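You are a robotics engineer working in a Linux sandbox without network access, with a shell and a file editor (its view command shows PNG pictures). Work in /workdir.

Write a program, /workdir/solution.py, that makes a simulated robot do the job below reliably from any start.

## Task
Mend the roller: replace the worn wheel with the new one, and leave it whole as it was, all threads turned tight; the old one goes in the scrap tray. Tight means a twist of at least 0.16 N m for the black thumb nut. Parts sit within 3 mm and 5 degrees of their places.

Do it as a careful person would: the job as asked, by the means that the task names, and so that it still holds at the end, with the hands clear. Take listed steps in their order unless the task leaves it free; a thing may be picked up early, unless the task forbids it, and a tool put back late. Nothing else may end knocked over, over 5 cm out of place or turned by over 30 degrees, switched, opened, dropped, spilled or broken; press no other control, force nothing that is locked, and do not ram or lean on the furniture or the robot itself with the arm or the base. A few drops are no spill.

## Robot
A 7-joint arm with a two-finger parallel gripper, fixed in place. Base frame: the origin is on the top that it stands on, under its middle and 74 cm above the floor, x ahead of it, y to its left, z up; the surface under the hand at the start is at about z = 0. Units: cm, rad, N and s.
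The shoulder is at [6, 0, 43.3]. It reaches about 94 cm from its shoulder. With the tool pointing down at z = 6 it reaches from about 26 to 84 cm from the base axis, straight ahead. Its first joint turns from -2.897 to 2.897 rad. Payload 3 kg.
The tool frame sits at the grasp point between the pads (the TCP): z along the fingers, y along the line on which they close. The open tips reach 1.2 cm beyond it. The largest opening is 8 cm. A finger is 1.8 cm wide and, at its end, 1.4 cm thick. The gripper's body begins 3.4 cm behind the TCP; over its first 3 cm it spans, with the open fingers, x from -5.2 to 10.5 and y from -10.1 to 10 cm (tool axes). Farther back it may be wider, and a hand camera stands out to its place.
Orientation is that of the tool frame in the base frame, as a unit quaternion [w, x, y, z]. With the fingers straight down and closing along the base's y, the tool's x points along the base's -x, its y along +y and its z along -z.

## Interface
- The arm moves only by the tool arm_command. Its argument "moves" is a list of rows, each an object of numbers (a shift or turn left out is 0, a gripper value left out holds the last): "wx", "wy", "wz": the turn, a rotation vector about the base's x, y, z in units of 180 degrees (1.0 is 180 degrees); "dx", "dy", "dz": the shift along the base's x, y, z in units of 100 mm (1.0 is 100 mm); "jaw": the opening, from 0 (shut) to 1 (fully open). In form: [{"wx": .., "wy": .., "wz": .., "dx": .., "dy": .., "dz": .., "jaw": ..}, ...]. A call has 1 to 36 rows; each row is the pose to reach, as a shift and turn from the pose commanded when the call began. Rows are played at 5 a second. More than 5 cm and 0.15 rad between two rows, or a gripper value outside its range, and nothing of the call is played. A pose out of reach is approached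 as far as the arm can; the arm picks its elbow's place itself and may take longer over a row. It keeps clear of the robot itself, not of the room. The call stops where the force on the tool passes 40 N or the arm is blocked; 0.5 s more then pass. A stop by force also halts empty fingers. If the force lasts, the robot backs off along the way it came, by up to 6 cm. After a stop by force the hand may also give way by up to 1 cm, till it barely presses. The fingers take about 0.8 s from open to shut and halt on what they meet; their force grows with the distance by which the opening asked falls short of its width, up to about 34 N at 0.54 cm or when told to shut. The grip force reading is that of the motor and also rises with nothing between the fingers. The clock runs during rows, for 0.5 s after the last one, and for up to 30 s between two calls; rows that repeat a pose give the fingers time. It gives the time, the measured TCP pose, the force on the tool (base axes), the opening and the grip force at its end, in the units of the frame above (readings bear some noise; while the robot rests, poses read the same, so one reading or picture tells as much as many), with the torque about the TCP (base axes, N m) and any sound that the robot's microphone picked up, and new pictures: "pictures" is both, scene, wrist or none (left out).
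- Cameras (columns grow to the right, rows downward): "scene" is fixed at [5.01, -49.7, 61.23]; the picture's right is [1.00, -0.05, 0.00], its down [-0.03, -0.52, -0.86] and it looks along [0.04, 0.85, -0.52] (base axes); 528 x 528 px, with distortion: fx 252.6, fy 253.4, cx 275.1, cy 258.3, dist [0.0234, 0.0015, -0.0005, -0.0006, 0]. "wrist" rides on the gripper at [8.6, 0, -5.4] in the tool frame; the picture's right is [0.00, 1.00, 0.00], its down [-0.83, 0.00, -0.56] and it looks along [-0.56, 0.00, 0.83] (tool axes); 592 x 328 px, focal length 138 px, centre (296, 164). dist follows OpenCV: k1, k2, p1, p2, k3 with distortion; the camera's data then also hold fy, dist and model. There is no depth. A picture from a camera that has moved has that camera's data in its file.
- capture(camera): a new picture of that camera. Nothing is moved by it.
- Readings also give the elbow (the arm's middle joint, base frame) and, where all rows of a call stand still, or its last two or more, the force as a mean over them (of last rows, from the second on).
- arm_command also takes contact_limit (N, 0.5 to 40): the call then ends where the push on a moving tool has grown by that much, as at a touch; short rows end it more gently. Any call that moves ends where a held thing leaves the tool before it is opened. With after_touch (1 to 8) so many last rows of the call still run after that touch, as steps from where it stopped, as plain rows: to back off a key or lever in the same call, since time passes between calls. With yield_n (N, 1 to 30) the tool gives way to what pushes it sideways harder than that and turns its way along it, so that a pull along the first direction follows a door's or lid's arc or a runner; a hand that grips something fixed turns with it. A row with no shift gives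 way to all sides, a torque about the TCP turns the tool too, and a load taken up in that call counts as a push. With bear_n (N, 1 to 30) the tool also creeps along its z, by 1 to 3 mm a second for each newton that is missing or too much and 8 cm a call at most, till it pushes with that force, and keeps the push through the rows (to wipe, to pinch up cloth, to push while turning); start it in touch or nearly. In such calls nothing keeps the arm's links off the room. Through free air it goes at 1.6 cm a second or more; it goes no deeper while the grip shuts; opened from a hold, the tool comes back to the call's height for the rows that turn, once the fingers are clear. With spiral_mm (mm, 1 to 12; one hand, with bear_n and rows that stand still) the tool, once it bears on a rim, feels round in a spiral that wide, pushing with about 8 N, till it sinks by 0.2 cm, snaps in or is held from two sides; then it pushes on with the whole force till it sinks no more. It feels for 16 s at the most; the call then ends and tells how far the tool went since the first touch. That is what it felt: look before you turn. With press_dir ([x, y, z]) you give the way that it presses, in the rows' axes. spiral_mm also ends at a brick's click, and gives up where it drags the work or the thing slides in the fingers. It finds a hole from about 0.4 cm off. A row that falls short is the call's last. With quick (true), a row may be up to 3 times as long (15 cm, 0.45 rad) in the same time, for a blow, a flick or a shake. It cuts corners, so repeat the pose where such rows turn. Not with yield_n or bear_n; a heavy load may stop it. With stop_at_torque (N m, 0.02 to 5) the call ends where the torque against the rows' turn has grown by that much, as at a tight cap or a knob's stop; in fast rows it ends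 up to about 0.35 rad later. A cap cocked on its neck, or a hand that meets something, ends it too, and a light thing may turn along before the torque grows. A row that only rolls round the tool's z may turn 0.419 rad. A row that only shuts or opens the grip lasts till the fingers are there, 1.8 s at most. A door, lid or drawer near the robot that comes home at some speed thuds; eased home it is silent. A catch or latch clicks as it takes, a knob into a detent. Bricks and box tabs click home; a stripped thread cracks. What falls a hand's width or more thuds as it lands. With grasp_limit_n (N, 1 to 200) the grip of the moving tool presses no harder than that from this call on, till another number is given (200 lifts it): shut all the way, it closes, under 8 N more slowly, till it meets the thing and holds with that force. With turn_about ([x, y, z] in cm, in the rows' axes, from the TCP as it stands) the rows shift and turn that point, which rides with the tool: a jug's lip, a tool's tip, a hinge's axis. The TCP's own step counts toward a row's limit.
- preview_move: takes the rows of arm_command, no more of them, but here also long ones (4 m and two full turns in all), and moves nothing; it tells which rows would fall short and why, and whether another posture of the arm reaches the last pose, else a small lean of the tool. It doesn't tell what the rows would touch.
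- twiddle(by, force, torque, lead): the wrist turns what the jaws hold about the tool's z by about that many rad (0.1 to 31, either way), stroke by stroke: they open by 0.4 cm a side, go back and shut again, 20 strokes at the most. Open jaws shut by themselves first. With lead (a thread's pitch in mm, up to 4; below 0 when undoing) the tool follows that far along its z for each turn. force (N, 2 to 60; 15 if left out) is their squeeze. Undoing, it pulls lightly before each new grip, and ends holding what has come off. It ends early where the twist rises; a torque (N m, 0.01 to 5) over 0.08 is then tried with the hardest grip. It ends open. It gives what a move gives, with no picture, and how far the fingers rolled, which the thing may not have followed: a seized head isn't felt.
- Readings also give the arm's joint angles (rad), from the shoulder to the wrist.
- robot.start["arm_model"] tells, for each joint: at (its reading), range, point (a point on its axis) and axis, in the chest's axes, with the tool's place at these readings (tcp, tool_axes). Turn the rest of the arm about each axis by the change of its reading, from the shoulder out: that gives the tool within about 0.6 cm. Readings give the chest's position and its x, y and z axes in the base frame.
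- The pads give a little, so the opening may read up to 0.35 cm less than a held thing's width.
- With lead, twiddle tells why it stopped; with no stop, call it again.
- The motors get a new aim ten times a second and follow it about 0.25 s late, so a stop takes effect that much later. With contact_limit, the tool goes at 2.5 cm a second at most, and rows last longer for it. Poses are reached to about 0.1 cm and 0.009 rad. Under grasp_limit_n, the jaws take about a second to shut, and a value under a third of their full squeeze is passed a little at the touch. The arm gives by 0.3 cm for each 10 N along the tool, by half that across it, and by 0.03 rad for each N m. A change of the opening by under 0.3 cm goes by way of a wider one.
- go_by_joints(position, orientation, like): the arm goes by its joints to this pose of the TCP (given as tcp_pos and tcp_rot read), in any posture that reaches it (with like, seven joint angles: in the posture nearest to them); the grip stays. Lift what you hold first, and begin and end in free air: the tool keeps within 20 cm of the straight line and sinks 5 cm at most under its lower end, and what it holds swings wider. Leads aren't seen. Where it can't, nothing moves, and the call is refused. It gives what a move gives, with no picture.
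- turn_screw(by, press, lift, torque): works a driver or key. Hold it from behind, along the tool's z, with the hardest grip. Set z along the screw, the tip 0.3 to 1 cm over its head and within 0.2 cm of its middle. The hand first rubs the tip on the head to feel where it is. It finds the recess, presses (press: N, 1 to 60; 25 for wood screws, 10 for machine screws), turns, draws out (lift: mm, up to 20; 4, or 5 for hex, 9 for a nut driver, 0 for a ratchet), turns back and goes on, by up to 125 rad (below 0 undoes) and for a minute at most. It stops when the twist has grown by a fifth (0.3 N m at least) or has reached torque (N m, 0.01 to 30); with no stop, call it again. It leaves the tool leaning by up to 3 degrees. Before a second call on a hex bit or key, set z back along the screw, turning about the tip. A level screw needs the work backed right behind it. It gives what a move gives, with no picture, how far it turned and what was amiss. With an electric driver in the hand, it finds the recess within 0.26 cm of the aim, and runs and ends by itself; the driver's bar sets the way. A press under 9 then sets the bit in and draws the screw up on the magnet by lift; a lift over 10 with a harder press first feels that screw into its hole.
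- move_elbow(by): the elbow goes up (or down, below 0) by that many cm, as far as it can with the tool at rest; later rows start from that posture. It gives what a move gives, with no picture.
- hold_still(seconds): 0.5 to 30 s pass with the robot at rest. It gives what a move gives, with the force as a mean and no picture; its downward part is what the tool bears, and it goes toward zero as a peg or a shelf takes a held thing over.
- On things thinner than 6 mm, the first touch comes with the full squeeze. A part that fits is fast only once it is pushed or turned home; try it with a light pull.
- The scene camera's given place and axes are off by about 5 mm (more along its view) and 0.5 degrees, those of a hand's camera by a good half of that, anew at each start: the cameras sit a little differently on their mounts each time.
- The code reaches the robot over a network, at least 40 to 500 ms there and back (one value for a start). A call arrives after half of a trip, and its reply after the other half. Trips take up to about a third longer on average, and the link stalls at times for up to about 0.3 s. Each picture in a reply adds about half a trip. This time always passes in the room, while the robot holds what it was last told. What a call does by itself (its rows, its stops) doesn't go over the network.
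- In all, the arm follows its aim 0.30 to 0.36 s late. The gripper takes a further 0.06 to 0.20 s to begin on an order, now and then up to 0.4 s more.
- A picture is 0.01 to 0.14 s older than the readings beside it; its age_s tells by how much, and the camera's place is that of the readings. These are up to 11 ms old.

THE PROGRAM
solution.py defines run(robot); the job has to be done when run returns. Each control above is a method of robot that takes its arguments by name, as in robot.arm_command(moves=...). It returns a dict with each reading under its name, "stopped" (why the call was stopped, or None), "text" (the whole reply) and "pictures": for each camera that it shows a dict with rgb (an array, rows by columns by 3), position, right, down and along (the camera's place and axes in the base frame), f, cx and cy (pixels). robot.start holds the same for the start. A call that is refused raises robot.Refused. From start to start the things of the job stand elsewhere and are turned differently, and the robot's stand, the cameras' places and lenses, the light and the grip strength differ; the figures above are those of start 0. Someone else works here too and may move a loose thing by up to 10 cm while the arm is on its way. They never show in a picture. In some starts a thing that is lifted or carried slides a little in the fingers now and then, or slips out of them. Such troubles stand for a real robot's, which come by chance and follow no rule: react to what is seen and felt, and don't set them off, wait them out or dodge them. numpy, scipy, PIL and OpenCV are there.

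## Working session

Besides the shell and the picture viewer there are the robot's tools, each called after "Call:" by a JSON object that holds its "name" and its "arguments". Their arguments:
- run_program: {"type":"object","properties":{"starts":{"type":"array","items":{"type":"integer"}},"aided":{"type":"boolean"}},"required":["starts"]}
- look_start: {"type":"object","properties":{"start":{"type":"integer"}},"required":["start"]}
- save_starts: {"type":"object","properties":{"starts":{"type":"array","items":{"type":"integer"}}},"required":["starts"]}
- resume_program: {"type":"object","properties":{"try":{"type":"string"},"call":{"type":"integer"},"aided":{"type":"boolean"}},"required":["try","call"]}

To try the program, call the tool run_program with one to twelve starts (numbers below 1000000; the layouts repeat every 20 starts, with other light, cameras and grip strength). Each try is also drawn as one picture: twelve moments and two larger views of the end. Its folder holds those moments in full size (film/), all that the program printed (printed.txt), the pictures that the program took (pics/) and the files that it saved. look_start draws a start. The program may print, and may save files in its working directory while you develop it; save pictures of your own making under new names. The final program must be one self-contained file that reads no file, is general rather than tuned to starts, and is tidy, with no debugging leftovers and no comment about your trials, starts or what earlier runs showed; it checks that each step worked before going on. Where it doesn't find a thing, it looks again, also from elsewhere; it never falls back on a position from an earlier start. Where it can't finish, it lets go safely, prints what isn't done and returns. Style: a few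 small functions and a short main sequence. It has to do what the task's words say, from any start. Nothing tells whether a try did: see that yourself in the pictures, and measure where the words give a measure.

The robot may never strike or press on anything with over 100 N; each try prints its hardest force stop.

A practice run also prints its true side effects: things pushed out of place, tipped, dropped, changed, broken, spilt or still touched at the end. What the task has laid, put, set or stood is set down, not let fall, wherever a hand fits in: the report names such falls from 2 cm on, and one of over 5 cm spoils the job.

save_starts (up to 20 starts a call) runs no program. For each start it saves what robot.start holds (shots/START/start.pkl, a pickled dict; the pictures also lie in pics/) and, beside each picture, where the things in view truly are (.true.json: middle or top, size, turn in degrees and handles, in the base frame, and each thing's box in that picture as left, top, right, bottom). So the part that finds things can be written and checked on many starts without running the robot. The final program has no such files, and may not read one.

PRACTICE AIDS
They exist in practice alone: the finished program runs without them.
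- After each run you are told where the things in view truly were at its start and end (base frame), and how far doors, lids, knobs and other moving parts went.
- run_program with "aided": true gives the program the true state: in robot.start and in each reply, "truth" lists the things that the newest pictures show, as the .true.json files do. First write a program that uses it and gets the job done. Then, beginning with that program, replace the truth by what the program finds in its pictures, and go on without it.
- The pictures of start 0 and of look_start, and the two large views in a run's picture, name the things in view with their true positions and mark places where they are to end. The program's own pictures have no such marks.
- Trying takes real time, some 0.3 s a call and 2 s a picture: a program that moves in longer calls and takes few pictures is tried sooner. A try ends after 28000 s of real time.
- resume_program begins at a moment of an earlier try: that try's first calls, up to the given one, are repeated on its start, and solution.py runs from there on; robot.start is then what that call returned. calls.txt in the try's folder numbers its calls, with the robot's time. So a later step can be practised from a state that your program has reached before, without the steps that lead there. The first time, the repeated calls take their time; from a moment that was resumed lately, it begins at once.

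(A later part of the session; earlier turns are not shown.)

Call:
{"name": "run_program", "arguments": {"starts": [1,2,5], "aided": true}}

```text
start 1: the program ran to its end; ended at 580 s after 158 calls; force stops 0; side effects: none; picture: runs/010_start1/film.png
truly, at the start (base frame, cm): new wheel middle [71.0, 30.7, 2.1], turned 164.0 degrees; brass collar middle [60.7, 21.3, 10.2], turned -135.0 degrees; black thumb nut middle [60.7, 21.3, 11.6], turned -135.0 degrees; worn wheel middle [60.7, 21.3, 8.3], turned -135.0 degrees; scrap tray top [53.6, 7.2, 0.4], turned -135.0 degrees; white breather vent middle [38.6, -8.9, 1.5], turned -135.0 degrees; junction box leaflet middle [39.4, -36.5, 13.3], turned -135.0 degrees; bypass diode middle [34.9, -5.2, 1.5], turned 45.0 degrees; bypass diode middle [38.1, -1.9, 1.5], turned -135.0 degrees; diode board middle [36.6, -6.9, 0.6], turned -135.0 degrees; bypass diode middle [31.6, -8.4, 1.5], turned -135.0 degrees; scrap tray middle [53.6, 7.2, 1.5], turned -135.0 degrees; junction box housing middle [21.1, -18.2, 2.1], turned -135.0 degrees; brass terminal block middle [29.6, 3.7, 0.5], turned -137.0 degrees; brass terminal block middle [26.0, 0.1, 0.5], turned -135.0 degrees; brass terminal block middle [33.1, 7.2, 0.5], turned -132.0 degrees
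truly, at the end (base frame, cm): new wheel middle [60.7, 21.4, 8.3], turned 159.0 degrees; brass collar middle [60.7, 21.4, 10.2], turned -134.0 degrees; black thumb nut middle [60.7, 21.3, 11.6], turned 32.0 degrees; worn wheel middle [53.6, 7.2, 1.7], turned -148.0 degrees; scrap tray top [53.6, 7.2, 0.4], turned -135.0 degrees; scrap tray middle [53.6, 7.2, 1.5], turned -135.0 degrees; roller leaflet middle [77.8, 3.7, 13.3], turned -134.0 degrees; roller parts board middle [66.1, 38.0, 1.0], turned -123.0 degrees; brass terminal block middle [33.1, 7.2, 0.5], turned -132.0 degrees; bypass diode middle [38.1, -1.9, 1.5], turned -135.0 degrees; brass terminal block middle [29.6, 3.7, 0.5], turned -137.0 degrees; bypass diode middle [34.9, -5.2, 1.5], turned 45.0 degrees; diode board middle [36.6, -6.9, 0.6], turned -135.0 degrees
s now the measured one
seated new wheel 351.9 at [60.7, 21.4, 8.3] tilt 1 inhand [-0.06  0.03  0.75] gap 5.06 stopped in row 3: it sank and bears again, or is held from two sides; the commanded pose is now the measured one
mounted new wheel 355.7 at [60.7, 21.4, 8.3] tilt 0 inhand [-0.06  0.23  6.21] gap 7.66 
far brass collar 359.0 at [50.1, 31.8, 0.6] tilt 0 inhand [ 0.04  0.03 16.42] gap 7.95 
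near brass collar 361.1 at [50.1, 31.8, 0.6] tilt 0 inhand [-0.08  0.11  4.54] gap 7.95 
grip brass collar 366.6 at [50.2, 31.7, 0.6] tilt 0 inhand [ 0.01 -0.04  0.78] gap 2.1 
lifted brass collar 368.5 at [50.1, 31.8, 3.6] tilt 0 inhand [ 0.04 -0.03  0.77] gap 2.1 
over brass collar 374.1 at [60.7, 21.2, 13.6] tilt 0 inhand [ 0.03 -0.03  0.73] gap 2.1 
seated brass collar 379.1 at [60.7, 21.4, 10.2] tilt 0 inhand [-0.03  0.02  0.77] gap 2.1 stopped in row 16: the force on the tool changed by as much as was asked; the commanded pose now lies on the row's line, as far along as the tool got
mounted brass collar 382.5 at [60.7, 21.4, 10.2] tilt 0 inhand [-0.11  0.09  4.34] gap 4.74 
far black thumb nut 386.0 at [44.5, 26.2, 0.7] tilt 0 inhand [ 0.08  0.11 16.34] gap 8.03 
near black thumb nut 388.1 at [44.5, 26.2, 0.7] tilt 0 inhand [0.19 0.08 4.74] gap 8.03 
grip black thumb nut 393.2 at [44.5, 26.2, 0.7] tilt 0 inhand [0.14 0.01 0.75] gap 2.86 
lifted black thumb nut 395.2 at [44.3, 26.2, 3.7] tilt 0 inhand [0.16 0.04 0.7 ] gap 2.86 
over black thumb nut 401.1 at [60.6, 21.3, 13.6] tilt 0 inhand [0.12 0.   0.78] gap 2.86 
seated black thumb nut 404.5 at [60.7, 21.3, 12.3] tilt 0 inhand [ 0.12 -0.05  0.78] gap 2.86 stopped in row 8: the force on the tool changed by as much as was asked; the commanded pose now lies on the row's line, as far along as the tool got
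## do up 472.1 [60.69, 21.31, 12.71] err [0. 0. 0.] [0. 0. 0.] F [0.02, 0.06, 0.13] T [0.01, -0.01, 0.01] gap 4.51 0.0 fingers rolled: 17.977 | strokes: 7
## do up 538.3 [60.67, 21.33, 12.39] err [0. 0. 0.] [0. 0. 0.] F [-0.09, 0.21, -0.06] T [0.0, 0.03, 0.01] gap 4.46 0.1 fingers rolled: 15.708 | strokes: 6
## do up 575.6 [60.71, 21.32, 12.31] err [0. 0. 0.] [0. 0. 0.] F [-0.01, -0.27, -0.12] T [0.0, -0.01, -0.02] gap 4.51 0.1 fingers rolled: 3.683 | strokes: 4 | stopped: the twist at the wrist rose to the torque asked for
mounted black thumb nut 577.4 at [60.7, 21.3, 11.6] tilt 0 inhand [-0.09  0.01  2.94] gap 8.01 
end black thumb nut 579.4 at [60.7, 21.3, 11.6] tilt 0 inhand [-0.06 -0.09 13.5 ] gap 8.01

start 2: the program ran to its end; ended at 579 s after 158 calls; force stops 0; side effects: none; picture: runs/010_start2/film.png
truly, at the start (base frame, cm): new wheel middle [70.7, 36.3, 2.1], turned 7.0 degrees; brass collar middle [64.2, 24.9, 10.2], turned -135.0 degrees; black thumb nut middle [64.2, 24.9, 11.6], turned -135.0 degrees; worn wheel middle [64.2, 24.9, 8.3], turned -135.0 degrees; scrap tray top [57.1, 10.7, 0.4], turned -135.0 degrees
truly, at the end (base frame, cm): new wheel middle [64.2, 24.9, 8.3], turned 2.0 degrees; brass collar middle [64.2, 24.9, 10.2], turned -134.0 degrees; black thumb nut middle [64.2, 24.9, 11.6], turned 29.0 degrees; worn wheel middle [57.1, 10.7, 1.7], turned -146.0 degrees; scrap tray top [57.2, 10.7, 0.4], turned -135.0 degrees; roller leaflet middle [78.7, 6.3, 13.3], turned -135.0 degrees; roller parts board middle [75.2, 34.8, 1.0], turned -152.0 degrees; scrap tray middle [57.2, 10.7, 1.5], turned -135.0 degrees; brass terminal block middle [36.6, 10.7, 0.5], turned -132.0 degrees; bypass diode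 middle [41.6, 1.6, 1.5], turned -135.0 degrees; brass terminal block middle [33.1, 7.2, 0.5], turned -137.0 degrees; bypass diode middle [38.4, -1.6, 1.5], turned 45.0 degrees; diode board middle [40.2, -3.4, 0.6], turned -135.0 degrees
0 inhand [0.05 0.   6.14] gap 7.67 
far brass collar 355.9 at [53.6, 35.5, 0.6] tilt 0 inhand [-1.000e-02 -5.000e-02  1.641e+01] gap 7.95 
near brass collar 358.1 at [53.6, 35.5, 0.6] tilt 0 inhand [ 0.04 -0.07  4.83] gap 7.95 
grip brass collar 362.9 at [53.6, 35.4, 0.6] tilt 0 inhand [ 0.07 -0.04  0.79] gap 2.13 
lifted brass collar 364.8 at [53.5, 35.5, 3.6] tilt 0 inhand [0.05 0.02 0.73] gap 2.13 
over brass collar 370.6 at [64.2, 24.9, 13.4] tilt 0 inhand [ 0.03 -0.04  0.74] gap 2.13 
## spiral 381.4 [64.2, 24.87, 10.95] err [0. 0. 0.] [0. 0. 0.] F [0.02, -1.04, 6.28] T [0.02, -0.01, 0.01] gap 2.13 23.1 the tool went since the first touch: [-0.04, -0.07, -0.02] | stopped in row 3: it sank and bears again, or is held from two sides; the commanded pose is now the measured one
seated brass collar 381.4 at [64.2, 24.9, 10.2] tilt 0 inhand [-0.    0.03  0.75] gap 2.13 stopped in row 3: it sank and bears again, or is held from two sides; the commanded pose is now the measured one
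mounted brass collar 384.9 at [64.2, 24.9, 10.2] tilt 0 inhand [ 0.13 -0.05  4.31] gap 4.71 
far black thumb nut 388.5 at [48.0, 29.9, 0.7] tilt 0 inhand [ 0.02  0.   16.27] gap 7.99 
near black thumb nut 390.6 at [48.0, 29.9, 0.7] tilt 0 inhand [-0.03  0.07  4.72] gap 7.99 
grip black thumb nut 395.5 at [48.0, 29.9, 0.7] tilt 0 inhand [ 0.02 -0.01  0.75] gap 2.82 
lifted black thumb nut 397.4 at [48.0, 29.9, 3.7] tilt 0 inhand [ 0.01 -0.01  0.76] gap 2.82 
over black thumb nut 403.4 at [64.2, 24.9, 13.7] tilt 0 inhand [0.   0.04 0.71] gap 2.82 
seated black thumb nut 406.8 at [64.2, 24.9, 12.3] tilt 0 inhand [0.04 0.02 0.8 ] gap 2.82 stopped in row 7: the force on the tool changed by as much as was asked; the commanded pose now lies on the row's line, as far along as the tool got
## do up 473.3 [64.22, 24.91, 12.66] err [0. 0. 0.] [0. 0. 0.] F [-0.09, 0.16, 0.26] T [-0.01, 0.02, 0.03] gap 4.39 0.1 fingers rolled: 17.977 | strokes: 7
## do up 539.3 [64.2, 24.87, 12.45] err [0. 0. 0.] [0. 0. 0.] F [0.08, -0.14, 0.05] T [0.0, 0.01, -0.02] gap 4.38 0.0 fingers rolled: 15.708 | strokes: 6
## do up 574.9 [64.2, 24.86, 12.38] err [0. 0. 0.] [0. 0. 0.] F [-0.05, -0.06, -0.09] T [0.01, 0.03, -0.01] gap 4.32 0.1 fingers rolled: 3.543 | strokes: 4 | stopped: the twist at the wrist rose to the torque asked for
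mounted black thumb nut 576.7 at [64.2, 24.9, 11.6] tilt 0 inhand [0.01 0.05 2.86] gap 8.01 
end black thumb nut 578.8 at [64.2, 24.9, 11.6] tilt 0 inhand [ 0.12 -0.   13.39] gap 8.01

start 5: the program ran to its end; ended at 670 s after 167 calls; force stops 0; side effects: none; picture: runs/010_start5/film.png
truly, at the start (base frame, cm): new wheel middle [77.0, 39.3, 1.8], turned 167.0 degrees; black thumb nut middle [64.2, 24.9, 11.6], turned -135.0 degrees; worn wheel middle [64.2, 24.9, 8.3], turned -135.0 degrees; scrap tray top [57.1, 10.7, 0.4], turned -135.0 degrees; roller parts board middle [68.7, 36.0, 1.0], turned -104.0 degrees; brass terminal block middle [36.6, 10.7, 0.5], turned -132.0 degrees; scrap tray middle [57.1, 10.7, 1.5], turned -135.0 degrees; brass terminal block middle [33.1, 7.2, 0.5], turned -137.0 degrees
truly, at the end (base frame, cm): new wheel middle [64.2, 24.8, 8.3], turned 171.0 degrees; black thumb nut middle [64.2, 24.9, 11.6], turned 33.0 degrees; worn wheel middle [57.1, 10.7, 1.7], turned -146.0 degrees; scrap tray top [57.1, 10.8, 0.4], turned -135.0 degrees; roller parts board middle [68.7, 35.9, 1.0], turned -104.0 degrees; roller leaflet middle [80.0, 6.7, 13.3], turned -131.0 degrees; scrap tray middle [57.1, 10.8, 1.5], turned -135.0 degrees; brass terminal block middle [36.6, 10.7, 0.5], turned -132.0 degrees; brass terminal block middle [33.1, 7.2, 0.5], turned -137.0 degrees; diode board middle [40.2, -3.4, 0.6], turned -135.0 degrees
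, 29.2, 0.6] tilt 0 inhand [-0.06  0.01  0.72] gap 2.08 
lifted brass collar 433.4 at [53.6, 29.2, 3.7] tilt 0 inhand [-0.07  0.01  0.67] gap 2.08 
over brass collar 439.9 at [64.3, 24.8, 13.5] tilt 0 inhand [-0.06 -0.06  0.75] gap 2.08 
## spiral 454.0 [64.23, 24.89, 10.84] err [0. 0. 0.] [0. 0. 0.] F [0.34, -0.94, 7.11] T [0.01, -0.01, 0.05] gap 2.01 23.4 the tool went since the first touch: [0.05, 0.0, -0.07] | stopped in row 3: it sank and bears again, or is held from two sides; the commanded pose is now the measured one
seated brass collar 454.0 at [64.2, 24.9, 10.2] tilt 1 inhand [0.02 0.02 0.64] gap 2.01 stopped in row 3: it sank and bears again, or is held from two sides; the commanded pose is now the measured one
mounted brass collar 458.1 at [64.2, 24.9, 10.2] tilt 0 inhand [-0.06 -0.05  4.24] gap 4.78 
far black thumb nut 462.4 at [47.9, 29.9, 0.7] tilt 0 inhand [ 0.15  0.02 16.34] gap 7.98 
near black thumb nut 465.0 at [47.9, 29.9, 0.7] tilt 0 inhand [-0.08 -0.01  4.69] gap 7.98 
grip black thumb nut 470.9 at [47.9, 29.9, 0.7] tilt 0 inhand [-0.11 -0.    0.67] gap 2.86 
lifted black thumb nut 473.5 at [48.1, 29.9, 3.8] tilt 0 inhand [-0.11 -0.07  0.62] gap 2.86 
over black thumb nut 480.4 at [64.4, 24.9, 13.7] tilt 0 inhand [-0.09 -0.03  0.7 ] gap 2.86 
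## spiral 491.9 [64.29, 24.89, 12.93] err [0. 0. 0.] [0. 0. 0.] F [-0.79, 0.03, 7.45] T [-0.01, 0.0, -0.02] gap 2.77 23.5 the tool went since the first touch: [0.13, 0.06, -0.06] | stopped in row 3: it sank and bears again, or is held from two sides; the commanded pose is now the measured one
seated black thumb nut 491.9 at [64.2, 24.9, 12.3] tilt 0 inhand [0.08 0.04 0.63] gap 2.77 stopped in row 3: it sank and bears again, or is held from two sides; the commanded pose is now the measured one
## do up 559.7 [64.23, 24.92, 12.5] err [0. 0. 0.] [0. 0. 0.] F [0.17, 0.03, 0.02] T [0.0, -0.01, -0.02] gap 4.37 0.0 fingers rolled: 17.977 | strokes: 7
## do up 627.5 [64.21, 24.86, 12.06] err [0. 0. 0.] [0. 0. 0.] F [0.1, -0.03, -0.05] T [0.01, 0.03, 0.04] gap 4.37 0.0 fingers rolled: 15.708 | strokes: 6
## do up 665.1 [64.23, 24.87, 11.99] err [0. 0. 0.] [0. 0. 0.] F [0.05, 0.14, -0.08] T [0.04, 0.02, -0.01] gap 4.29 0.1 fingers rolled: 3.491 | strokes: 4 | stopped: the twist at the wrist rose to the torque asked for
mounted black thumb nut 667.1 at [64.2, 24.9, 11.6] tilt 0 inhand [-0.04 -0.04  2.85] gap 8.02 
end black thumb nut 669.7 at [64.2, 24.9, 11.6] tilt 0 inhand [ 0.14 -0.02 13.36] gap 8.02
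```

```bash
cd /workdir; grep -h -E 'undo|MOVED|LOST|NOT|travel|grab' runs/010_start*/printed.txt | cut -c1-260; ls -la runs/010_start1 | head; sed -i '1i import functools\n_F=open("log.txt","w")\nprint=functools.partial(print,file=_F,flush=True)' dev/e7.py; cat dev/base.py dev/e7.py > solution.py
```

```text
## undo 97.8 [60.69, 21.37, 12.64] err [0. 0. 0.] [0. 0. 0.] F [-0.09, -0.11, 0.07] T [-0.01, 0.02, -0.01] gap 4.51 0.2 fingers rolled: -13.456 | strokes: 6
## undo 163.8 [60.66, 21.36, 12.95] err [0. 0. 0.] [0. 0. 0.] F [-0.07, 0.15, 0.09] T [0.0, -0.02, -0.02] gap 4.47 0.0 fingers rolled: -12.566 | strokes: 5
## undo 227.8 [60.64, 21.36, 13.68] err [0. 0. 0.] [0. 0. 0.] F [0.4, 0.9, -0.2] T [-0.02, 0.01, 0.01] gap 2.88 16.9 fingers rolled: -12.566 | strokes: 5 | stopped: it has come off its thread and is still held
## undo 97.3 [64.23, 24.92, 12.58] err [0. 0. 0.] [0. 0. 0.] F [-0.15, -0.05, 0.07] T [-0.03, 0.0, -0.01] gap 4.49 0.1 fingers rolled: -13.282 | strokes: 6
## undo 160.4 [64.22, 24.86, 12.87] err [0. 0. 0.] [0. 0. 0.] F [-0.03, 0.11, 0.02] T [-0.01, 0.03, -0.03] gap 4.47 0.1 fingers rolled: -12.566 | strokes: 5
## undo 221.7 [64.2, 24.93, 13.69] err [0. 0. 0.] [0. 0. 0.] F [0.3, 0.5, -1.4] T [0.01, 0.01, 0.02] gap 2.83 20.8 fingers rolled: -12.566 | strokes: 5 | stopped: it has come off its thread and is still held
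## undo 103.7 [64.22, 24.89, 12.6] err [0. 0. 0.] [0. 0. 0.] F [-0.11, -0.2, 0.19] T [0.03, -0.02, 0.06] gap 4.48 0.1 fingers rolled: -13.282 | strokes: 6
## undo 170.1 [64.21, 24.87, 12.87] err [0. 0. 0.] [0. 0. 0.] F [0.21, -0.11, 0.0] T [0.0, 0.0, 0.04] gap 4.47 0.1 fingers rolled: -12.566 | strokes: 5
## undo 233.0 [64.17, 24.89, 13.69] err [0. 0. 0.] [0. 0. 0.] F [-0.3, 0.0, 0.2] T [0.0, 0.01, 0.01] gap 2.87 19.6 fingers rolled: -12.566 | strokes: 5 | stopped: it has come off its thread and is still held
MOVED
total 13228
drwxr-xr-x  4 agent agent     4096 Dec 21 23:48 .
drwxr-xr-x 13 agent agent     4096 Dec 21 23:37 ..
-rw-r--r--  1 agent agent     3414 Jan  1  1970 calls.txt
drwxr-xr-x  2 agent agent     4096 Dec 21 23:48 film
-rw-r--r--  1 agent agent  1037221 Jan  1  1970 film.png
-rw-r--r--  1 agent agent 12465215 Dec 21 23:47 log.pkl
drwxr-xr-x  2 agent agent     4096 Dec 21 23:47 pics
-rw-r--r--  1 agent agent     6266 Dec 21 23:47 printed.txt
-rw-r--r--  1 agent agent     8183 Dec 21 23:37 solution.py
```

Call:
{"name": "run_program", "arguments": {"starts": [3,4,6,7,8,9,10,11,12,13,15,19], "aided": true}}

```text
start 3: the program ran to its end; ended at 610 s after 158 calls; force stops 0; side effects: none; picture: runs/011_start3/film.png
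truly, at the start (base frame, cm): new wheel middle [67.6, 44.2, 2.1], turned -46.0 degrees; brass collar middle [53.6, 28.4, 10.2], turned -135.0 degrees; black thumb nut middle [53.6, 28.4, 11.6], turned -135.0 degrees; worn wheel middle [53.6, 28.4, 8.3], turned -135.0 degrees; scrap tray top [46.5, 14.3, 0.4], turned -135.0 degrees; scrap tray middle [46.5, 14.3, 1.5], turned -135.0 degrees; bypass diode middle [31.0, 5.2, 1.5], turned -135.0 degrees; roller leaflet middle [74.5, 13.7, 13.3], turned -134.0 degrees; brass terminal block middle [26.0, 14.3, 0.5], turned -132.0 degrees; bypass diode middle [27.8, 1.9, 1.5], turned 45.0 degrees; white breather vent middle [31.5, -1.8, 1.5], turned -135.0 degrees; diode board middle [29.6, 0.1, 0.6], turned -135.0 degrees; roller parts board middle [65.2, 41.1, 1.0], turned -106.0 degrees
truly, at the end (base frame, cm): new wheel middle [53.6, 28.4, 8.3], turned -50.0 degrees; brass collar middle [53.6, 28.4, 10.2], turned -136.0 degrees; black thumb nut middle [53.6, 28.4, 11.6], turned 30.0 degrees; worn wheel middle [46.5, 14.4, 1.7], turned -147.0 degrees; scrap tray top [46.5, 14.3, 0.4], turned -135.0 degrees; scrap tray middle [46.5, 14.3, 1.5], turned -135.0 degrees; roller leaflet middle [74.5, 13.7, 13.3], turned -134.0 degrees; roller parts board middle [65.2, 41.2, 1.0], turned -106.0 degrees; bypass diode middle [31.0, 5.2, 1.5], turned -135.0 degrees; diode board middle [29.6, 0.1, 0.6], turned -135.0 degrees

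start 4: the program ran to its end; ended at 635 s after 158 calls; force stops 0; side effects: none; picture: runs/011_start4/film.png
truly, at the start (base frame, cm): new wheel middle [44.1, 41.5, 1.3], turned 133.0 degrees; brass collar middle [53.6, 28.4, 10.2], turned -135.0 degrees; black thumb nut middle [53.6, 28.4, 11.6], turned -135.0 degrees; worn wheel middle [53.6, 28.4, 8.3], turned -135.0 degrees; scrap tray top [46.5, 14.3, 0.4], turned -135.0 degrees; junction box leaflet middle [32.3, -29.5, 13.3], turned -135.0 degrees; white breather vent middle [31.5, -1.8, 1.5], turned -135.0 degrees; diode board middle [29.6, 0.1, 0.6], turned -135.0 degrees; bypass diode middle [31.0, 5.2, 1.5], turned -135.0 degrees; bypass diode middle [27.8, 1.9, 1.5], turned 45.0 degrees; roller leaflet middle [69.0, 10.2, 13.3], turned -134.0 degrees; scrap tray middle [46.5, 14.3, 1.5], turned -135.0 degrees
truly, at the end (base frame, cm): new wheel middle [53.6, 28.4, 8.3], turned 116.0 degrees; brass collar middle [53.6, 28.4, 10.2], turned -149.0 degrees; black thumb nut middle [53.6, 28.4, 11.6], turned 30.0 degrees; worn wheel middle [46.6, 14.3, 1.7], turned -147.0 degrees; scrap tray top [46.5, 14.3, 0.4], turned -135.0 degrees; roller parts board middle [62.8, 39.0, 1.0], turned -135.0 degrees; roller leaflet middle [69.0, 10.2, 13.3], turned -134.0 degrees; scrap tray middle [46.5, 14.3, 1.5], turned -135.0 degrees; brass terminal block middle [22.5, 10.7, 0.5], turned -137.0 degrees; bypass diode middle [27.8, 1.9, 1.5], turned 45.0 degrees; diode board middle [29.6, 0.1, 0.6], turned -135.0 degrees

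start 6: the program ran to its end; ended at 613 s after 166 calls; force stops 0; side effects: none; picture: runs/011_start6/film.png
truly, at the start (base frame, cm): new wheel middle [57.0, 28.5, 2.1], turned -115.0 degrees; brass collar middle [50.1, 10.7, 10.2], turned -135.0 degrees; black thumb nut middle [50.1, 10.7, 11.6], turned -135.0 degrees; worn wheel middle [50.1, 10.7, 8.3], turned -135.0 degrees; scrap tray top [43.0, -3.4, 0.4], turned -135.0 degrees; roller leaflet middle [66.0, -7.3, 13.3], turned -132.0 degrees; scrap tray middle [43.0, -3.4, 1.5], turned -135.0 degrees; white breather vent middle [28.0, -19.5, 1.5], turned -135.0 degrees; bypass diode middle [27.5, -12.5, 1.5], turned -135.0 degrees; bypass diode middle [24.3, -15.8, 1.5], turned 45.0 degrees; diode board middle [26.0, -17.5, 0.6], turned -135.0 degrees; junction box leaflet middle [28.8, -47.1, 13.3], turned -135.0 degrees
truly, at the end (base frame, cm): new wheel middle [50.1, 10.7, 8.3], turned -133.0 degrees; brass collar middle [50.1, 10.8, 10.2], turned -132.0 degrees; black thumb nut middle [50.1, 10.7, 11.6], turned 58.0 degrees; worn wheel middle [42.9, -3.4, 1.7], turned -154.0 degrees; scrap tray top [43.0, -3.3, 0.4], turned -135.0 degrees; roller leaflet middle [66.0, -7.3, 13.3], turned -132.0 degrees; scrap tray middle [43.0, -3.3, 1.5], turned -135.0 degrees; roller parts board middle [54.2, 28.3, 1.0], turned -124.0 degrees; bypass diode middle [27.5, -12.5, 1.5], turned -135.0 degrees; bypass diode middle [24.3, -15.8, 1.5], turned 45.0 degrees; white breather vent middle [28.0, -19.5, 1.5], turned -135.0 degrees; diode board middle [26.0, -17.5, 0.6], turned -135.0 degrees

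start 7: the program ran to its end; ended at 622 s after 159 calls; force stops 0; side effects: none; picture: runs/011_start7/film.png
truly, at the start (base frame, cm): new wheel middle [74.0, 20.9, 1.9], turned -36.0 degrees; brass collar middle [67.7, 21.3, 10.2], turned -135.0 degrees; black thumb nut middle [67.7, 21.3, 11.6], turned -135.0 degrees; worn wheel middle [67.7, 21.3, 8.3], turned -135.0 degrees; scrap tray top [60.7, 7.2, 0.4], turned -135.0 degrees; brass terminal block middle [40.2, 7.2, 0.5], turned -132.0 degrees
truly, at the end (base frame, cm): new wheel middle [67.8, 21.3, 8.3], turned 167.0 degrees; brass collar middle [67.7, 21.3, 10.2], turned -135.0 degrees; black thumb nut middle [67.7, 21.3, 11.6], turned 34.0 degrees; worn wheel middle [60.7, 7.2, 1.7], turned -146.0 degrees; scrap tray top [60.7, 7.2, 0.4], turned -135.0 degrees; roller parts board middle [76.9, 31.9, 1.0], turned -135.0 degrees; scrap tray middle [60.7, 7.2, 1.5], turned -135.0 degrees; roller leaflet middle [81.3, 1.2, 13.3], turned -135.0 degrees; brass terminal block middle [40.2, 7.2, 0.5], turned -132.0 degrees; brass terminal block middle [36.6, 3.7, 0.5], turned -137.0 degrees; diode board middle [43.7, -6.9, 0.6], turned -135.0 degrees

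start 8: the program ran to its end; ended at 598 s after 159 calls; force stops 0; side effects: none; picture: runs/011_start8/film.png
truly, at the start (base frame, cm): new wheel middle [74.3, 37.2, 1.3], turned -36.0 degrees; brass collar middle [57.1, 17.8, 10.2], turned -135.0 degrees; black thumb nut middle [57.1, 17.8, 11.6], turned -135.0 degrees; worn wheel middle [57.1, 17.8, 8.3], turned -135.0 degrees; scrap tray top [50.1, 3.7, 0.4], turned -135.0 degrees; scrap tray middle [50.1, 3.7, 1.5], turned -135.0 degrees; bypass diode middle [34.6, -5.5, 1.5], turned -135.0 degrees; brass terminal block middle [29.6, 3.7, 0.5], turned -132.0 degrees; bypass diode middle [31.3, -8.7, 1.5], turned 45.0 degrees; white breather vent middle [35.1, -12.5, 1.5], turned -135.0 degrees; roller leaflet middle [78.9, 3.8, 13.3], turned -134.0 degrees; diode board middle [33.1, -10.5, 0.6], turned -135.0 degrees; roller parts board middle [66.3, 28.4, 1.0], turned -135.0 degrees
truly, at the end (base frame, cm): new wheel middle [57.1, 17.8, 8.3], turned -47.0 degrees; brass collar middle [57.1, 17.8, 10.2], turned -127.0 degrees; black thumb nut middle [57.1, 17.8, 11.6], turned 38.0 degrees; worn wheel middle [50.1, 3.7, 1.7], turned -149.0 degrees; scrap tray top [50.1, 3.7, 0.4], turned -135.0 degrees; roller parts board middle [66.3, 28.4, 1.0], turned -135.0 degrees; scrap tray middle [50.1, 3.7, 1.5], turned -135.0 degrees; roller leaflet middle [78.9, 3.8, 13.3], turned -134.0 degrees

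start 9: the program ran to its end; ended at 640 s after 159 calls; force stops 0; side effects: none; picture: runs/011_start9/film.png
truly, at the start (base frame, cm): new wheel middle [67.0, 44.4, 2.1], turned -69.0 degrees; black thumb nut middle [67.7, 28.4, 11.6], turned -135.0 degrees; worn wheel middle [67.7, 28.4, 8.3], turned -135.0 degrees; scrap tray top [60.7, 14.3, 0.4], turned -135.0 degrees; brass terminal block middle [40.2, 14.3, 0.5], turned -132.0 degrees; brass terminal block middle [36.6, 10.7, 0.5], turned -137.0 degrees
truly, at the end (base frame, cm): new wheel middle [67.8, 28.4, 8.3], turned -80.0 degrees; black thumb nut middle [67.7, 28.4, 11.6], turned 32.0 degrees; worn wheel middle [60.8, 14.3, 1.7], turned -145.0 degrees; scrap tray top [60.7, 14.3, 0.4], turned -135.0 degrees; roller leaflet middle [86.1, 13.5, 13.3], turned -136.0 degrees; scrap tray middle [60.7, 14.3, 1.5], turned -135.0 degrees; roller parts board middle [72.2, 44.2, 1.0], turned -125.0 degrees; brass terminal block middle [40.2, 14.3, 0.5], turned -132.0 degrees; bypass diode middle [45.2, 5.2, 1.5], turned -135.0 degrees; brass terminal block middle [36.6, 10.7, 0.5], turned -137.0 degrees; bypass diode middle [41.9, 1.9, 1.5], turned 45.0 degrees; diode board middle [43.7, 0.1, 0.6], turned -135.0 degrees

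start 10: the program ran to its end; ended at 566 s after 158 calls; force stops 0; side effects: none; picture: runs/011_start10/film.png
truly, at the start (base frame, cm): new wheel middle [68.5, 25.7, 1.9], turned 68.0 degrees; black thumb nut middle [53.6, 21.3, 11.6], turned -135.0 degrees; worn wheel middle [53.6, 21.3, 8.3], turned -135.0 degrees; scrap tray top [46.5, 7.2, 0.4], turned -135.0 degrees; scrap tray middle [46.5, 7.2, 1.5], turned -135.0 degrees; roller parts board middle [59.4, 31.4, 1.0], turned -121.0 degrees; brass terminal block middle [26.0, 7.2, 0.5], turned -132.0 degrees; bypass diode middle [31.0, -1.9, 1.5], turned -135.0 degrees; brass terminal block middle [22.5, 3.7, 0.5], turned -137.0 degrees
truly, at the end (base frame, cm): new wheel middle [53.6, 21.3, 8.3], turned 69.0 degrees; black thumb nut middle [53.6, 21.3, 11.6], turned 25.0 degrees; worn wheel middle [46.5, 7.2, 1.7], turned -150.0 degrees; scrap tray top [46.6, 7.2, 0.4], turned -135.0 degrees; roller parts board middle [59.3, 31.5, 1.0], turned -121.0 degrees; scrap tray middle [46.6, 7.2, 1.5], turned -135.0 degrees; roller leaflet middle [70.9, 3.4, 13.3], turned -134.0 degrees; brass terminal block middle [26.0, 7.2, 0.5], turned -132.0 degrees; brass terminal block middle [22.5, 3.7, 0.5], turned -137.0 degrees; diode board middle [29.6, -6.9, 0.6], turned -135.0 degrees

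start 11: the program ran to its end; ended at 622 s after 159 calls; force stops 0; side effects: none; picture: runs/011_start11/film.png
truly, at the start (base frame, cm): new wheel middle [63.0, -23.7, 2.1], turned 17.0 degrees; brass collar middle [53.0, -22.8, 10.2], turned 180.0 degrees; black thumb nut middle [53.0, -22.8, 11.6], turned 180.0 degrees; worn wheel middle [53.0, -22.8, 8.3], turned -180.0 degrees; scrap tray top [38.0, -27.8, 0.4], turned 180.0 degrees; junction box leaflet middle [-3.0, -48.7, 13.3], turned 180.0 degrees; white breather vent middle [16.0, -28.6, 1.5], turned -180.0 degrees; diode board middle [16.0, -25.8, 0.6], turned -180.0 degrees; roller leaflet middle [49.1, -47.1, 13.3], turned 180.0 degrees; bypass diode middle [20.6, -23.3, 1.5], turned -180.0 degrees; bypass diode middle [16.0, -23.3, 1.5], turned 0.0 degrees; bypass diode middle [11.4, -23.3, 1.5], turned -180.0 degrees; scrap tray middle [38.0, -27.8, 1.5], turned 180.0 degrees
truly, at the end (base frame, cm): new wheel middle [53.0, -22.8, 8.3], turned 177.0 degrees; brass collar middle [53.0, -22.8, 10.2], turned 180.0 degrees; black thumb nut middle [53.0, -22.8, 11.6], turned -9.0 degrees; worn wheel middle [38.1, -27.9, 1.7], turned 165.0 degrees; scrap tray top [38.0, -27.8, 0.4], turned -180.0 degrees; roller parts board middle [67.0, -23.5, 1.0], turned 164.0 degrees; scrap tray middle [38.0, -27.8, 1.5], turned -180.0 degrees; roller leaflet middle [49.1, -47.1, 13.3], turned 180.0 degrees; brass terminal block middle [23.5, -13.3, 0.5], turned -177.0 degrees; bypass diode middle [20.6, -23.3, 1.5], turned -180.0 degrees; brass terminal block middle [18.5, -13.3, 0.5], turned 178.0 degrees; bypass diode middle [16.0, -23.3, 1.5], turned 0.0 degrees; white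 breather vent middle [16.0, -28.6, 1.5], turned -180.0 degrees; diode board middle [16.0, -25.8, 0.6], turned -180.0 degrees

start 12: the program ran to its end; ended at 618 s after 169 calls; force stops 0; side effects: none; picture: runs/011_start12/film.png
truly, at the start (base frame, cm): new wheel middle [20.8, 68.3, 2.1], turned -3.0 degrees; black thumb nut middle [32.8, 53.0, 11.6], turned -90.0 degrees; worn wheel middle [32.8, 53.0, 8.3], turned -90.0 degrees; scrap tray top [37.8, 38.0, 0.4], turned -90.0 degrees; scrap tray middle [37.8, 38.0, 1.5], turned -90.0 degrees; roller parts board middle [19.5, 66.5, 1.0], turned -59.0 degrees; brass terminal block middle [23.3, 23.5, 0.5], turned -87.0 degrees; brass terminal block middle [23.3, 18.5, 0.5], turned -92.0 degrees; bypass diode middle [33.3, 20.6, 1.5], turned -90.0 degrees; roller leaflet middle [56.2, 45.1, 13.3], turned -89.0 degrees; bypass diode middle [33.3, 16.0, 1.5], turned 90.0 degrees; brass terminal block middle [23.3, 13.5, 0.5], turned -90.0 degrees
truly, at the end (base frame, cm): new wheel middle [32.8, 53.0, 8.3], turned -18.0 degrees; black thumb nut middle [32.8, 53.0, 11.6], turned 99.0 degrees; worn wheel middle [37.8, 37.9, 1.7], turned -103.0 degrees; scrap tray top [37.8, 38.0, 0.4], turned -90.0 degrees; scrap tray middle [37.8, 38.0, 1.5], turned -90.0 degrees; roller leaflet middle [56.2, 45.1, 13.3], turned -89.0 degrees; roller parts board middle [19.5, 66.5, 1.0], turned -59.0 degrees; brass terminal block middle [23.3, 23.5, 0.5], turned -87.0 degrees; bypass diode middle [33.3, 20.6, 1.5], turned -90.0 degrees; brass terminal block middle [23.3, 18.5, 0.5], turned -92.0 degrees; bypass diode middle [33.3, 16.0, 1.5], turned 90.0 degrees; diode board middle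 [35.8, 16.0, 0.6], turned -90.0 degrees

start 13: the program ran to its end; ended at 630 s after 158 calls; force stops 0; side effects: none; picture: runs/011_start13/film.png
truly, at the start (base frame, cm): new wheel middle [40.8, 33.1, 1.3], turned 152.0 degrees; brass collar middle [53.6, 28.4, 10.2], turned -135.0 degrees; black thumb nut middle [53.6, 28.4, 11.6], turned -135.0 degrees; worn wheel middle [53.6, 28.4, 8.3], turned -135.0 degrees; scrap tray top [46.5, 14.3, 0.4], turned -135.0 degrees
truly, at the end (base frame, cm): new wheel middle [53.6, 28.4, 8.3], turned 139.0 degrees; brass collar middle [53.6, 28.4, 10.2], turned -136.0 degrees; black thumb nut middle [53.6, 28.4, 11.6], turned 31.0 degrees; worn wheel middle [46.5, 14.2, 1.7], turned -147.0 degrees; scrap tray top [46.5, 14.2, 0.4], turned -135.0 degrees; roller leaflet middle [70.2, 12.0, 13.3], turned -134.0 degrees; roller parts board middle [62.8, 39.0, 1.0], turned -135.0 degrees; scrap tray middle [46.5, 14.2, 1.5], turned -135.0 degrees; brass terminal block middle [26.0, 14.3, 0.5], turned -132.0 degrees; bypass diode middle [31.0, 5.2, 1.5], turned -135.0 degrees; brass terminal block middle [22.5, 10.7, 0.5], turned -137.0 degrees; bypass diode middle [27.8, 1.9, 1.5], turned 45.0 degrees; diode board middle [29.6, 0.1, 0.6], turned -135.0 degrees

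start 15: the program ran to its end; ended at 639 s after 157 calls; force stops 0; side effects: none; picture: runs/011_start15/film.png
truly, at the start (base frame, cm): new wheel middle [69.1, -22.7, 1.8], turned 38.0 degrees; brass collar middle [63.0, -27.8, 10.2], turned 180.0 degrees; black thumb nut middle [63.0, -27.8, 11.6], turned 180.0 degrees; worn wheel middle [63.0, -27.8, 8.3], turned -180.0 degrees; scrap tray top [48.0, -32.8, 0.4], turned 180.0 degrees; bypass diode middle [30.6, -28.3, 1.5], turned -180.0 degrees; scrap tray middle [48.0, -32.8, 1.5], turned 180.0 degrees; brass terminal block middle [33.5, -18.3, 0.5], turned -177.0 degrees; bypass diode middle [26.0, -28.3, 1.5], turned 0.0 degrees; brass terminal block middle [28.5, -18.3, 0.5], turned 178.0 degrees; white breather vent middle [26.0, -33.6, 1.5], turned -180.0 degrees; diode board middle [26.0, -30.8, 0.6], turned -180.0 degrees; bypass diode middle [21.4, -28.3, 1.5], turned -180.0 degrees; brass terminal block middle [23.5, -18.3, 0.5], turned 180.0 degrees
truly, at the end (base frame, cm): new wheel middle [63.0, -27.8, 8.3], turned 153.0 degrees; brass collar middle [63.0, -27.8, 10.2], turned -180.0 degrees; black thumb nut middle [63.0, -27.8, 11.6], turned 10.0 degrees; worn wheel middle [47.9, -32.8, 1.7], turned 168.0 degrees; scrap tray top [48.0, -32.8, 0.4], turned 180.0 degrees; roller parts board middle [77.0, -26.8, 1.0], turned -180.0 degrees; roller leaflet middle [60.5, -51.5, 13.3], turned 179.0 degrees; scrap tray middle [48.0, -32.8, 1.5], turned 180.0 degrees; brass terminal block middle [33.5, -18.3, 0.5], turned -177.0 degrees; bypass diode middle [30.6, -28.3, 1.5], turned -180.0 degrees; bypass diode middle [26.0, -28.3, 1.5], turned 0.0 degrees; diode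 board middle [26.0, -30.8, 0.6], turned -180.0 degrees

start 19: the program ran to its end; ended at 585 s after 159 calls; force stops 0; side effects: lift worn was dropped, not set down; picture: runs/011_start19/film.png
truly, at the start (base frame, cm): new wheel middle [58.6, 30.8, 2.1], turned 53.0 degrees; brass collar middle [53.6, 28.4, 10.2], turned -135.0 degrees; black thumb nut middle [53.6, 28.4, 11.6], turned -135.0 degrees; worn wheel middle [53.6, 28.4, 8.3], turned -135.0 degrees; scrap tray top [46.5, 14.3, 0.4], turned -135.0 degrees; junction box leaflet middle [32.3, -29.5, 13.3], turned -135.0 degrees; roller leaflet middle [66.3, 6.7, 13.3], turned -135.0 degrees; white breather vent middle [31.5, -1.8, 1.5], turned -135.0 degrees; diode board middle [29.6, 0.1, 0.6], turned -135.0 degrees; bypass diode middle [31.0, 5.2, 1.5], turned -135.0 degrees; scrap tray middle [46.5, 14.3, 1.5], turned -135.0 degrees
truly, at the end (base frame, cm): new wheel middle [53.6, 28.4, 8.3], turned -124.0 degrees; brass collar middle [53.6, 28.4, 10.2], turned -142.0 degrees; black thumb nut middle [53.6, 28.4, 11.6], turned 30.0 degrees; worn wheel middle [50.9, 21.9, 1.9], turned -158.0 degrees; scrap tray top [45.2, 12.9, 0.4], turned -134.0 degrees; roller parts board middle [62.8, 39.0, 1.0], turned -135.0 degrees; roller leaflet middle [66.3, 6.7, 13.3], turned -135.0 degrees; scrap tray middle [45.2, 12.9, 1.5], turned -134.0 degrees
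```

```bash
cd /workdir; grep -E 'MOVED|LOST|NOT|travel|grab' runs/011_start*/log.txt runs/010_start*/printed.txt| cut -c1-200; cat > dev/slides.py <<'EOF'
import sys,re,numpy as np
for f in sys.argv[1:]:
    prev=None
    for l in open(f):
        m=re.match(r'(\w+) ([a-z ]+) ([\d.]+) at \[(.*?)\] tilt (\d+) inhand \[(.*?)\] gap ([\d.]+)',l)
        if not m: continue
        tag,name,t,pos,tilt,ih,gap=m.groups(); ih=np.array(ih.split(),float)
        if tag in('lifted','carried','low','over','seated') and prev is not None:
            if np.linalg.norm(ih-prev[0])>0.17 or abs(int(tilt)-prev[1])>2: print(f.split('/')[1],tag,name,t,pos,'tilt',prev[1],'->',tilt,prev[0],'->',ih,'gap',gap)
        prev=(ih,int(tilt))
EOF
python3 dev/slides.py runs/011_start*/log.txt runs/010_start*/printed.txt; grep -B4 -A3 MOVED runs/010_start5/printed.txt runs/011_start6/log.txt runs/011_start12/log.txt -h | cut -c1-140
```

```text
runs/011_start19/log.txt:## travel 285.9 [46.95, 15.22, 16.95] err [-0.01  0.01 -0.05] [ 0.002 -0.006 -0.188] F [-1.13, -1.49, 1.07] T [0.0, -0.02, 0.02] gap 1.59 0.1 stopped in row 8: the held thing 
runs/011_start6/log.txt:MOVED
runs/010_start5/printed.txt:MOVED
011_start12 carried black thumb nut 240.5 17.9, 44.8, 15.8 tilt 1 -> 1 [-0.02 -0.04  0.88] -> [-0.   -0.    1.21] gap 2.72
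011_start12 lifted brass collar 382.0 20.0, 52.5, 0.6 tilt 0 -> 0 [0.07 0.04 0.8 ] -> [-0.16 -2.18  3.87] gap 0.0
011_start12 over brass collar 402.5 32.6, 53.1, 13.2 tilt 0 -> 0 [-0.27 -0.02  0.86] -> [-0.28 -0.    1.04] gap 2.05
011_start19 carried worn wheel 285.9 50.9, 21.9, 1.9 tilt 0 -> 14 [-0.05 -0.02  0.91] -> [-5.91  4.94 15.08] gap 1.59
011_start19 low worn wheel 288.1 50.9, 21.9, 1.9 tilt 14 -> 14 [-5.91  4.94 15.08] -> [-6.59  5.61  2.19] gap 0.02
011_start19 carried new wheel 323.6 48.5, 44.6, 16.0 tilt 0 -> 4 [ 0.39 -0.04  0.92] -> [ 0.46 -0.03  0.95] gap 4.89
011_start6 seated new wheel 377.6 50.0, 10.7, 11.2 tilt 10 -> 5 [-0.03  0.01  0.93] -> [0.02 0.01 0.98] gap 4.94
010_start1 seated new wheel 351.9 60.7, 21.4, 8.3 tilt 10 -> 1 [-0.07 -0.01  0.76] -> [-0.06  0.03  0.75] gap 5.06
010_start5 lifted new wheel 360.0 59.0, 41.0, 4.8 tilt 15 -> 11 [ 0.07 -0.04  1.  ] -> [-0.12 -0.03  1.13] gap 5.04
010_start5 seated new wheel 407.3 64.2, 24.9, 10.4 tilt 11 -> 3 [-0.15 -0.07  1.15] -> [ 0.   -0.03  1.15] gap 5.0
010_start5 seated black thumb nut 491.9 64.2, 24.9, 12.3 tilt 0 -> 0 [-0.09 -0.03  0.7 ] -> [0.08 0.04 0.63] gap 2.77
seated new wheel 407.3 at [64.2, 24.9, 10.4] tilt 3 inhand [ 0.   -0.03  1.15] gap 5.0 stopped in row 3: it sank and bears again, or is held
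mounted new wheel 411.3 at [64.2, 24.9, 8.3] tilt 0 inhand [ 0.2  -0.08  6.19] gap 7.7 
far brass collar 415.5 at [53.5, 35.4, 0.6] tilt 0 inhand [1.000e-02 1.000e-02 1.638e+01] gap 7.99 
near brass collar 418.2 at [53.6, 29.2, 0.6] tilt 0 inhand [ 3.6  -5.03  4.68] gap 7.99 
MOVED
far brass collar 422.7 at [53.6, 29.2, 0.6] tilt 0 inhand [-0.08  0.12 16.36] gap 7.99 
near brass collar 425.3 at [53.6, 29.2, 0.6] tilt 0 inhand [0.02 0.05 4.82] gap 7.99 
grip brass collar 431.0 at [53.6, 29.2, 0.6] tilt 0 inhand [-0.06  0.01  0.72] gap 2.08 
--
seated brass collar 407.1 at [50.1, 10.8, 10.2] tilt 0 inhand [0.02 0.03 0.74] gap 2.05 stopped in row 3: it sank and bears again, or is hel
mounted brass collar 410.5 at [50.1, 10.8, 10.2] tilt 0 inhand [-0.    0.16  4.28] gap 4.77 
far black thumb nut 414.1 at [33.8, 15.7, 0.7] tilt 0 inhand [ 0.04  0.05 16.31] gap 7.96 
near black thumb nut 416.3 at [41.7, 15.8, 0.7] tilt 0 inhand [-6.86 -3.76  4.74] gap 7.96 
MOVED
far black thumb nut 420.3 at [41.7, 15.8, 0.7] tilt 0 inhand [-0.1   0.07 16.34] gap 7.96 
near black thumb nut 422.4 at [41.7, 15.8, 0.7] tilt 0 inhand [0.   0.11 4.61] gap 7.96 
grip black thumb nut 427.3 at [41.7, 15.8, 0.7] tilt 0 inhand [-0.02 -0.04  0.73] gap 2.84 
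```

```bash
cd /workdir; grep -h 'new wheel' runs/010_start1/printed.txt | cut -c1-110; echo; grep -h -E 'new wheel|spiral' runs/011_start6/log.txt | cut -c1-110;  echo; grep -h 'new wheel' runs/010_start5/printed.txt | cut -c1-110 | sed -n 2,13p; grep travel runs/011_start19/log.txt | cut -c130-; grep -h -E '^(grip|over) new' runs/011*/log.txt | awk '{printf "%s:%s/%s ", $1,$10,$NF} END{print ""}'
```

```text
bare new wheel 299.0 at [71.0, 30.7, 2.1] tilt 0 inhand [-12.95   5.07  15.11] gap 7.99 
far new wheel 301.2 at [71.0, 30.7, 2.1] tilt 0 inhand [-0.09 -0.02 14.84] gap 7.99 
near new wheel 303.3 at [71.0, 30.7, 2.1] tilt 0 inhand [-0.04 -0.02  5.04] gap 7.99 
grip new wheel 308.2 at [71.0, 30.6, 2.1] tilt 0 inhand [ 0.07 -0.07  1.09] gap 5.04 
lifted new wheel 310.0 at [71.0, 30.6, 5.1] tilt 0 inhand [ 0.06 -0.05  1.07] gap 5.04 
carried new wheel 314.3 at [55.9, 37.6, 16.1] tilt 0 inhand [ 0.05 -0.05  1.04] gap 5.04 
low new wheel 316.6 at [55.8, 37.5, 2.7] tilt 0 inhand [0.05 0.   1.05] gap 5.04 
put new wheel 320.9 at [55.6, 37.5, 1.7] tilt 10 inhand [0.2  0.01 4.63] gap 7.25 
far new wheel 324.2 at [55.6, 37.5, 1.7] tilt 10 inhand [-0.    0.05 15.18] gap 7.99 
near new wheel 326.2 at [55.6, 37.5, 1.7] tilt 10 inhand [0.01 0.02 4.86] gap 7.99 
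grip new wheel 331.1 at [55.6, 37.5, 1.7] tilt 10 inhand [-0.07 -0.03  0.8 ] gap 5.09 
lifted new wheel 333.0 at [55.6, 37.6, 4.7] tilt 10 inhand [-0.02 -0.    0.79] gap 5.09 
over new wheel 338.7 at [60.7, 21.3, 14.7] tilt 10 inhand [-0.07 -0.01  0.76] gap 5.09 
seated new wheel 351.9 at [60.7, 21.4, 8.3] tilt 1 inhand [-0.06  0.03  0.75] gap 5.06 stopped in row 3: it sa
mounted new wheel 355.7 at [60.7, 21.4, 8.3] tilt 0 inhand [-0.06  0.23  6.21] gap 7.66 

bare new wheel 300.4 at [57.0, 28.5, 2.1] tilt 0 inhand [-10.89  15.69  14.87] gap 7.99 
far new wheel 303.1 at [57.0, 28.5, 2.1] tilt 0 inhand [ 0.04  0.02 14.9 ] gap 7.99 
near new wheel 305.2 at [57.0, 28.5, 2.1] tilt 0 inhand [-0.03 -0.05  5.01] gap 7.99 
grip new wheel 310.0 at [57.0, 28.5, 2.1] tilt 0 inhand [0.02 0.   1.1 ] gap 4.94 
lifted new wheel 311.9 at [56.9, 28.5, 5.0] tilt 0 inhand [-0.    0.01  1.1 ] gap 4.94 
carried new wheel 315.9 at [45.2, 26.9, 15.9] tilt 0 inhand [-0.03 -0.03  1.14] gap 4.94 
low new wheel 318.2 at [45.1, 26.9, 2.5] tilt 0 inhand [-0.01 -0.04  1.11] gap 4.94 
put new wheel 322.6 at [45.0, 26.9, 1.7] tilt 10 inhand [0.14 0.06 4.66] gap 7.27 
far new wheel 326.0 at [45.0, 26.9, 1.7] tilt 10 inhand [ 0.04  0.05 15.27] gap 8.02 
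near new wheel 328.1 at [45.0, 26.9, 1.7] tilt 10 inhand [-0.06 -0.03  4.95] gap 8.02 
grip new wheel 333.1 at [45.0, 26.9, 1.7] tilt 10 inhand [-0.01  0.03  1.  ] gap 4.98 
lifted new wheel 335.1 at [44.9, 26.9, 4.7] tilt 10 inhand [0.06 0.03 0.96] gap 4.98 
over new wheel 340.8 at [50.1, 10.7, 14.6] tilt 10 inhand [-0.03  0.01  0.93] gap 4.98 
## spiral 347.0 [49.98, 10.63, 13.15] err [0. 0. 0.] [0. 0. 0.] F [-1.57, -0.52, 3.28] T [-0.03, 0.06, 0.0] ga
## spiral 359.4 [49.98, 10.63, 12.71] err [0. 0. 0.] [0. 0. 0.] F [-0.15, 0.09, 6.82] T [-0.1, 0.16, 0.04] gap
## spiral 370.0 [50.04, 10.66, 12.39] err [0. 0. 0.] [0. 0. 0.] F [-1.16, 0.15, 6.86] T [-0.02, 0.07, -0.02] g
## spiral 377.6 [50.04, 10.71, 12.18] err [0. 0. 0.] [0. 0. 0.] F [-0.61, 0.37, 6.72] T [-0.1, 0.06, 0.0] gap 
seated new wheel 377.6 at [50.0, 10.7, 11.2] tilt 5 inhand [0.02 0.01 0.98] gap 4.94 stopped in row 3: it sank
mounted new wheel 380.7 at [50.1, 10.7, 8.3] tilt 0 inhand [-0.18  0.1   6.19] gap 7.67 
## spiral 407.1 [50.12, 10.77, 10.94] err [0. 0. 0.] [0. 0. 0.] F [-1.78, -0.49, 4.14] T [-0.01, -0.01, 0.02] 

far new wheel 320.5 at [77.0, 39.3, 1.8] tilt 13 inhand [ 1.01 -0.02 15.42] gap 7.97 
near new wheel 323.2 at [77.0, 39.3, 1.8] tilt 13 inhand [ 0.17 -0.08  5.06] gap 7.97 
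grip new wheel 328.9 at [77.0, 39.3, 1.8] tilt 13 inhand [ 0.24 -0.04  0.98] gap 5.24 
lifted new wheel 331.5 at [76.2, 38.8, 4.7] tilt 13 inhand [ 0.2  -0.09  0.95] gap 5.24 
carried new wheel 336.6 at [59.4, 41.2, 16.1] tilt 13 inhand [ 0.25 -0.07  0.91] gap 5.24 
low new wheel 339.4 at [59.3, 41.3, 2.7] tilt 13 inhand [ 0.24 -0.06  0.89] gap 5.24 
put new wheel 344.8 at [58.9, 41.0, 1.9] tilt 16 inhand [1.68 0.03 4.22] gap 7.24 
far new wheel 349.4 at [58.9, 41.0, 1.9] tilt 16 inhand [1.000e-02 1.000e-02 1.511e+01] gap 8.0 
near new wheel 351.9 at [58.9, 41.0, 1.9] tilt 16 inhand [0.07 0.05 5.08] gap 8.0 
grip new wheel 357.5 at [58.9, 40.9, 1.9] tilt 15 inhand [ 0.07 -0.04  1.  ] gap 5.32 
lifted new wheel 360.0 at [59.0, 41.0, 4.8] tilt 11 inhand [-0.12 -0.03  1.13] gap 5.04 
over new wheel 366.7 at [64.4, 24.9, 14.4] tilt 11 inhand [-0.15 -0.07  1.15] gap 5.04 
gap 1.59 0.1 stopped in row 8: the held thing left the tool; the commanded pose is now the measured one
grip:15/5.41 grip:0/5.12 over:0/5.12 grip:0/5.11 grip:0/5.18 over:0/5.18 grip:0/5.09 grip:0/5.08 over:0/5.08 grip:0/4.94 grip:0/4.92 over:0/4.92 grip:13/4.99 grip:0/4.95 over:0/4.95 grip:0/5.0 grip:0/4.93 over:0/4.93 grip:0/5.09 grip:0/5.11 over:0/5.11 grip:0/5.16 grip:0/5.15 over:0/5.15 grip:0/4.94 grip:10/4.98 over:10/4.98 grip:15/5.21 grip:0/5.01 over:0/5.01 grip:0/5.07 grip:0/4.98 over:0/4.98 grip:0/4.99 grip:0/5.0 over:0/5.0 
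```

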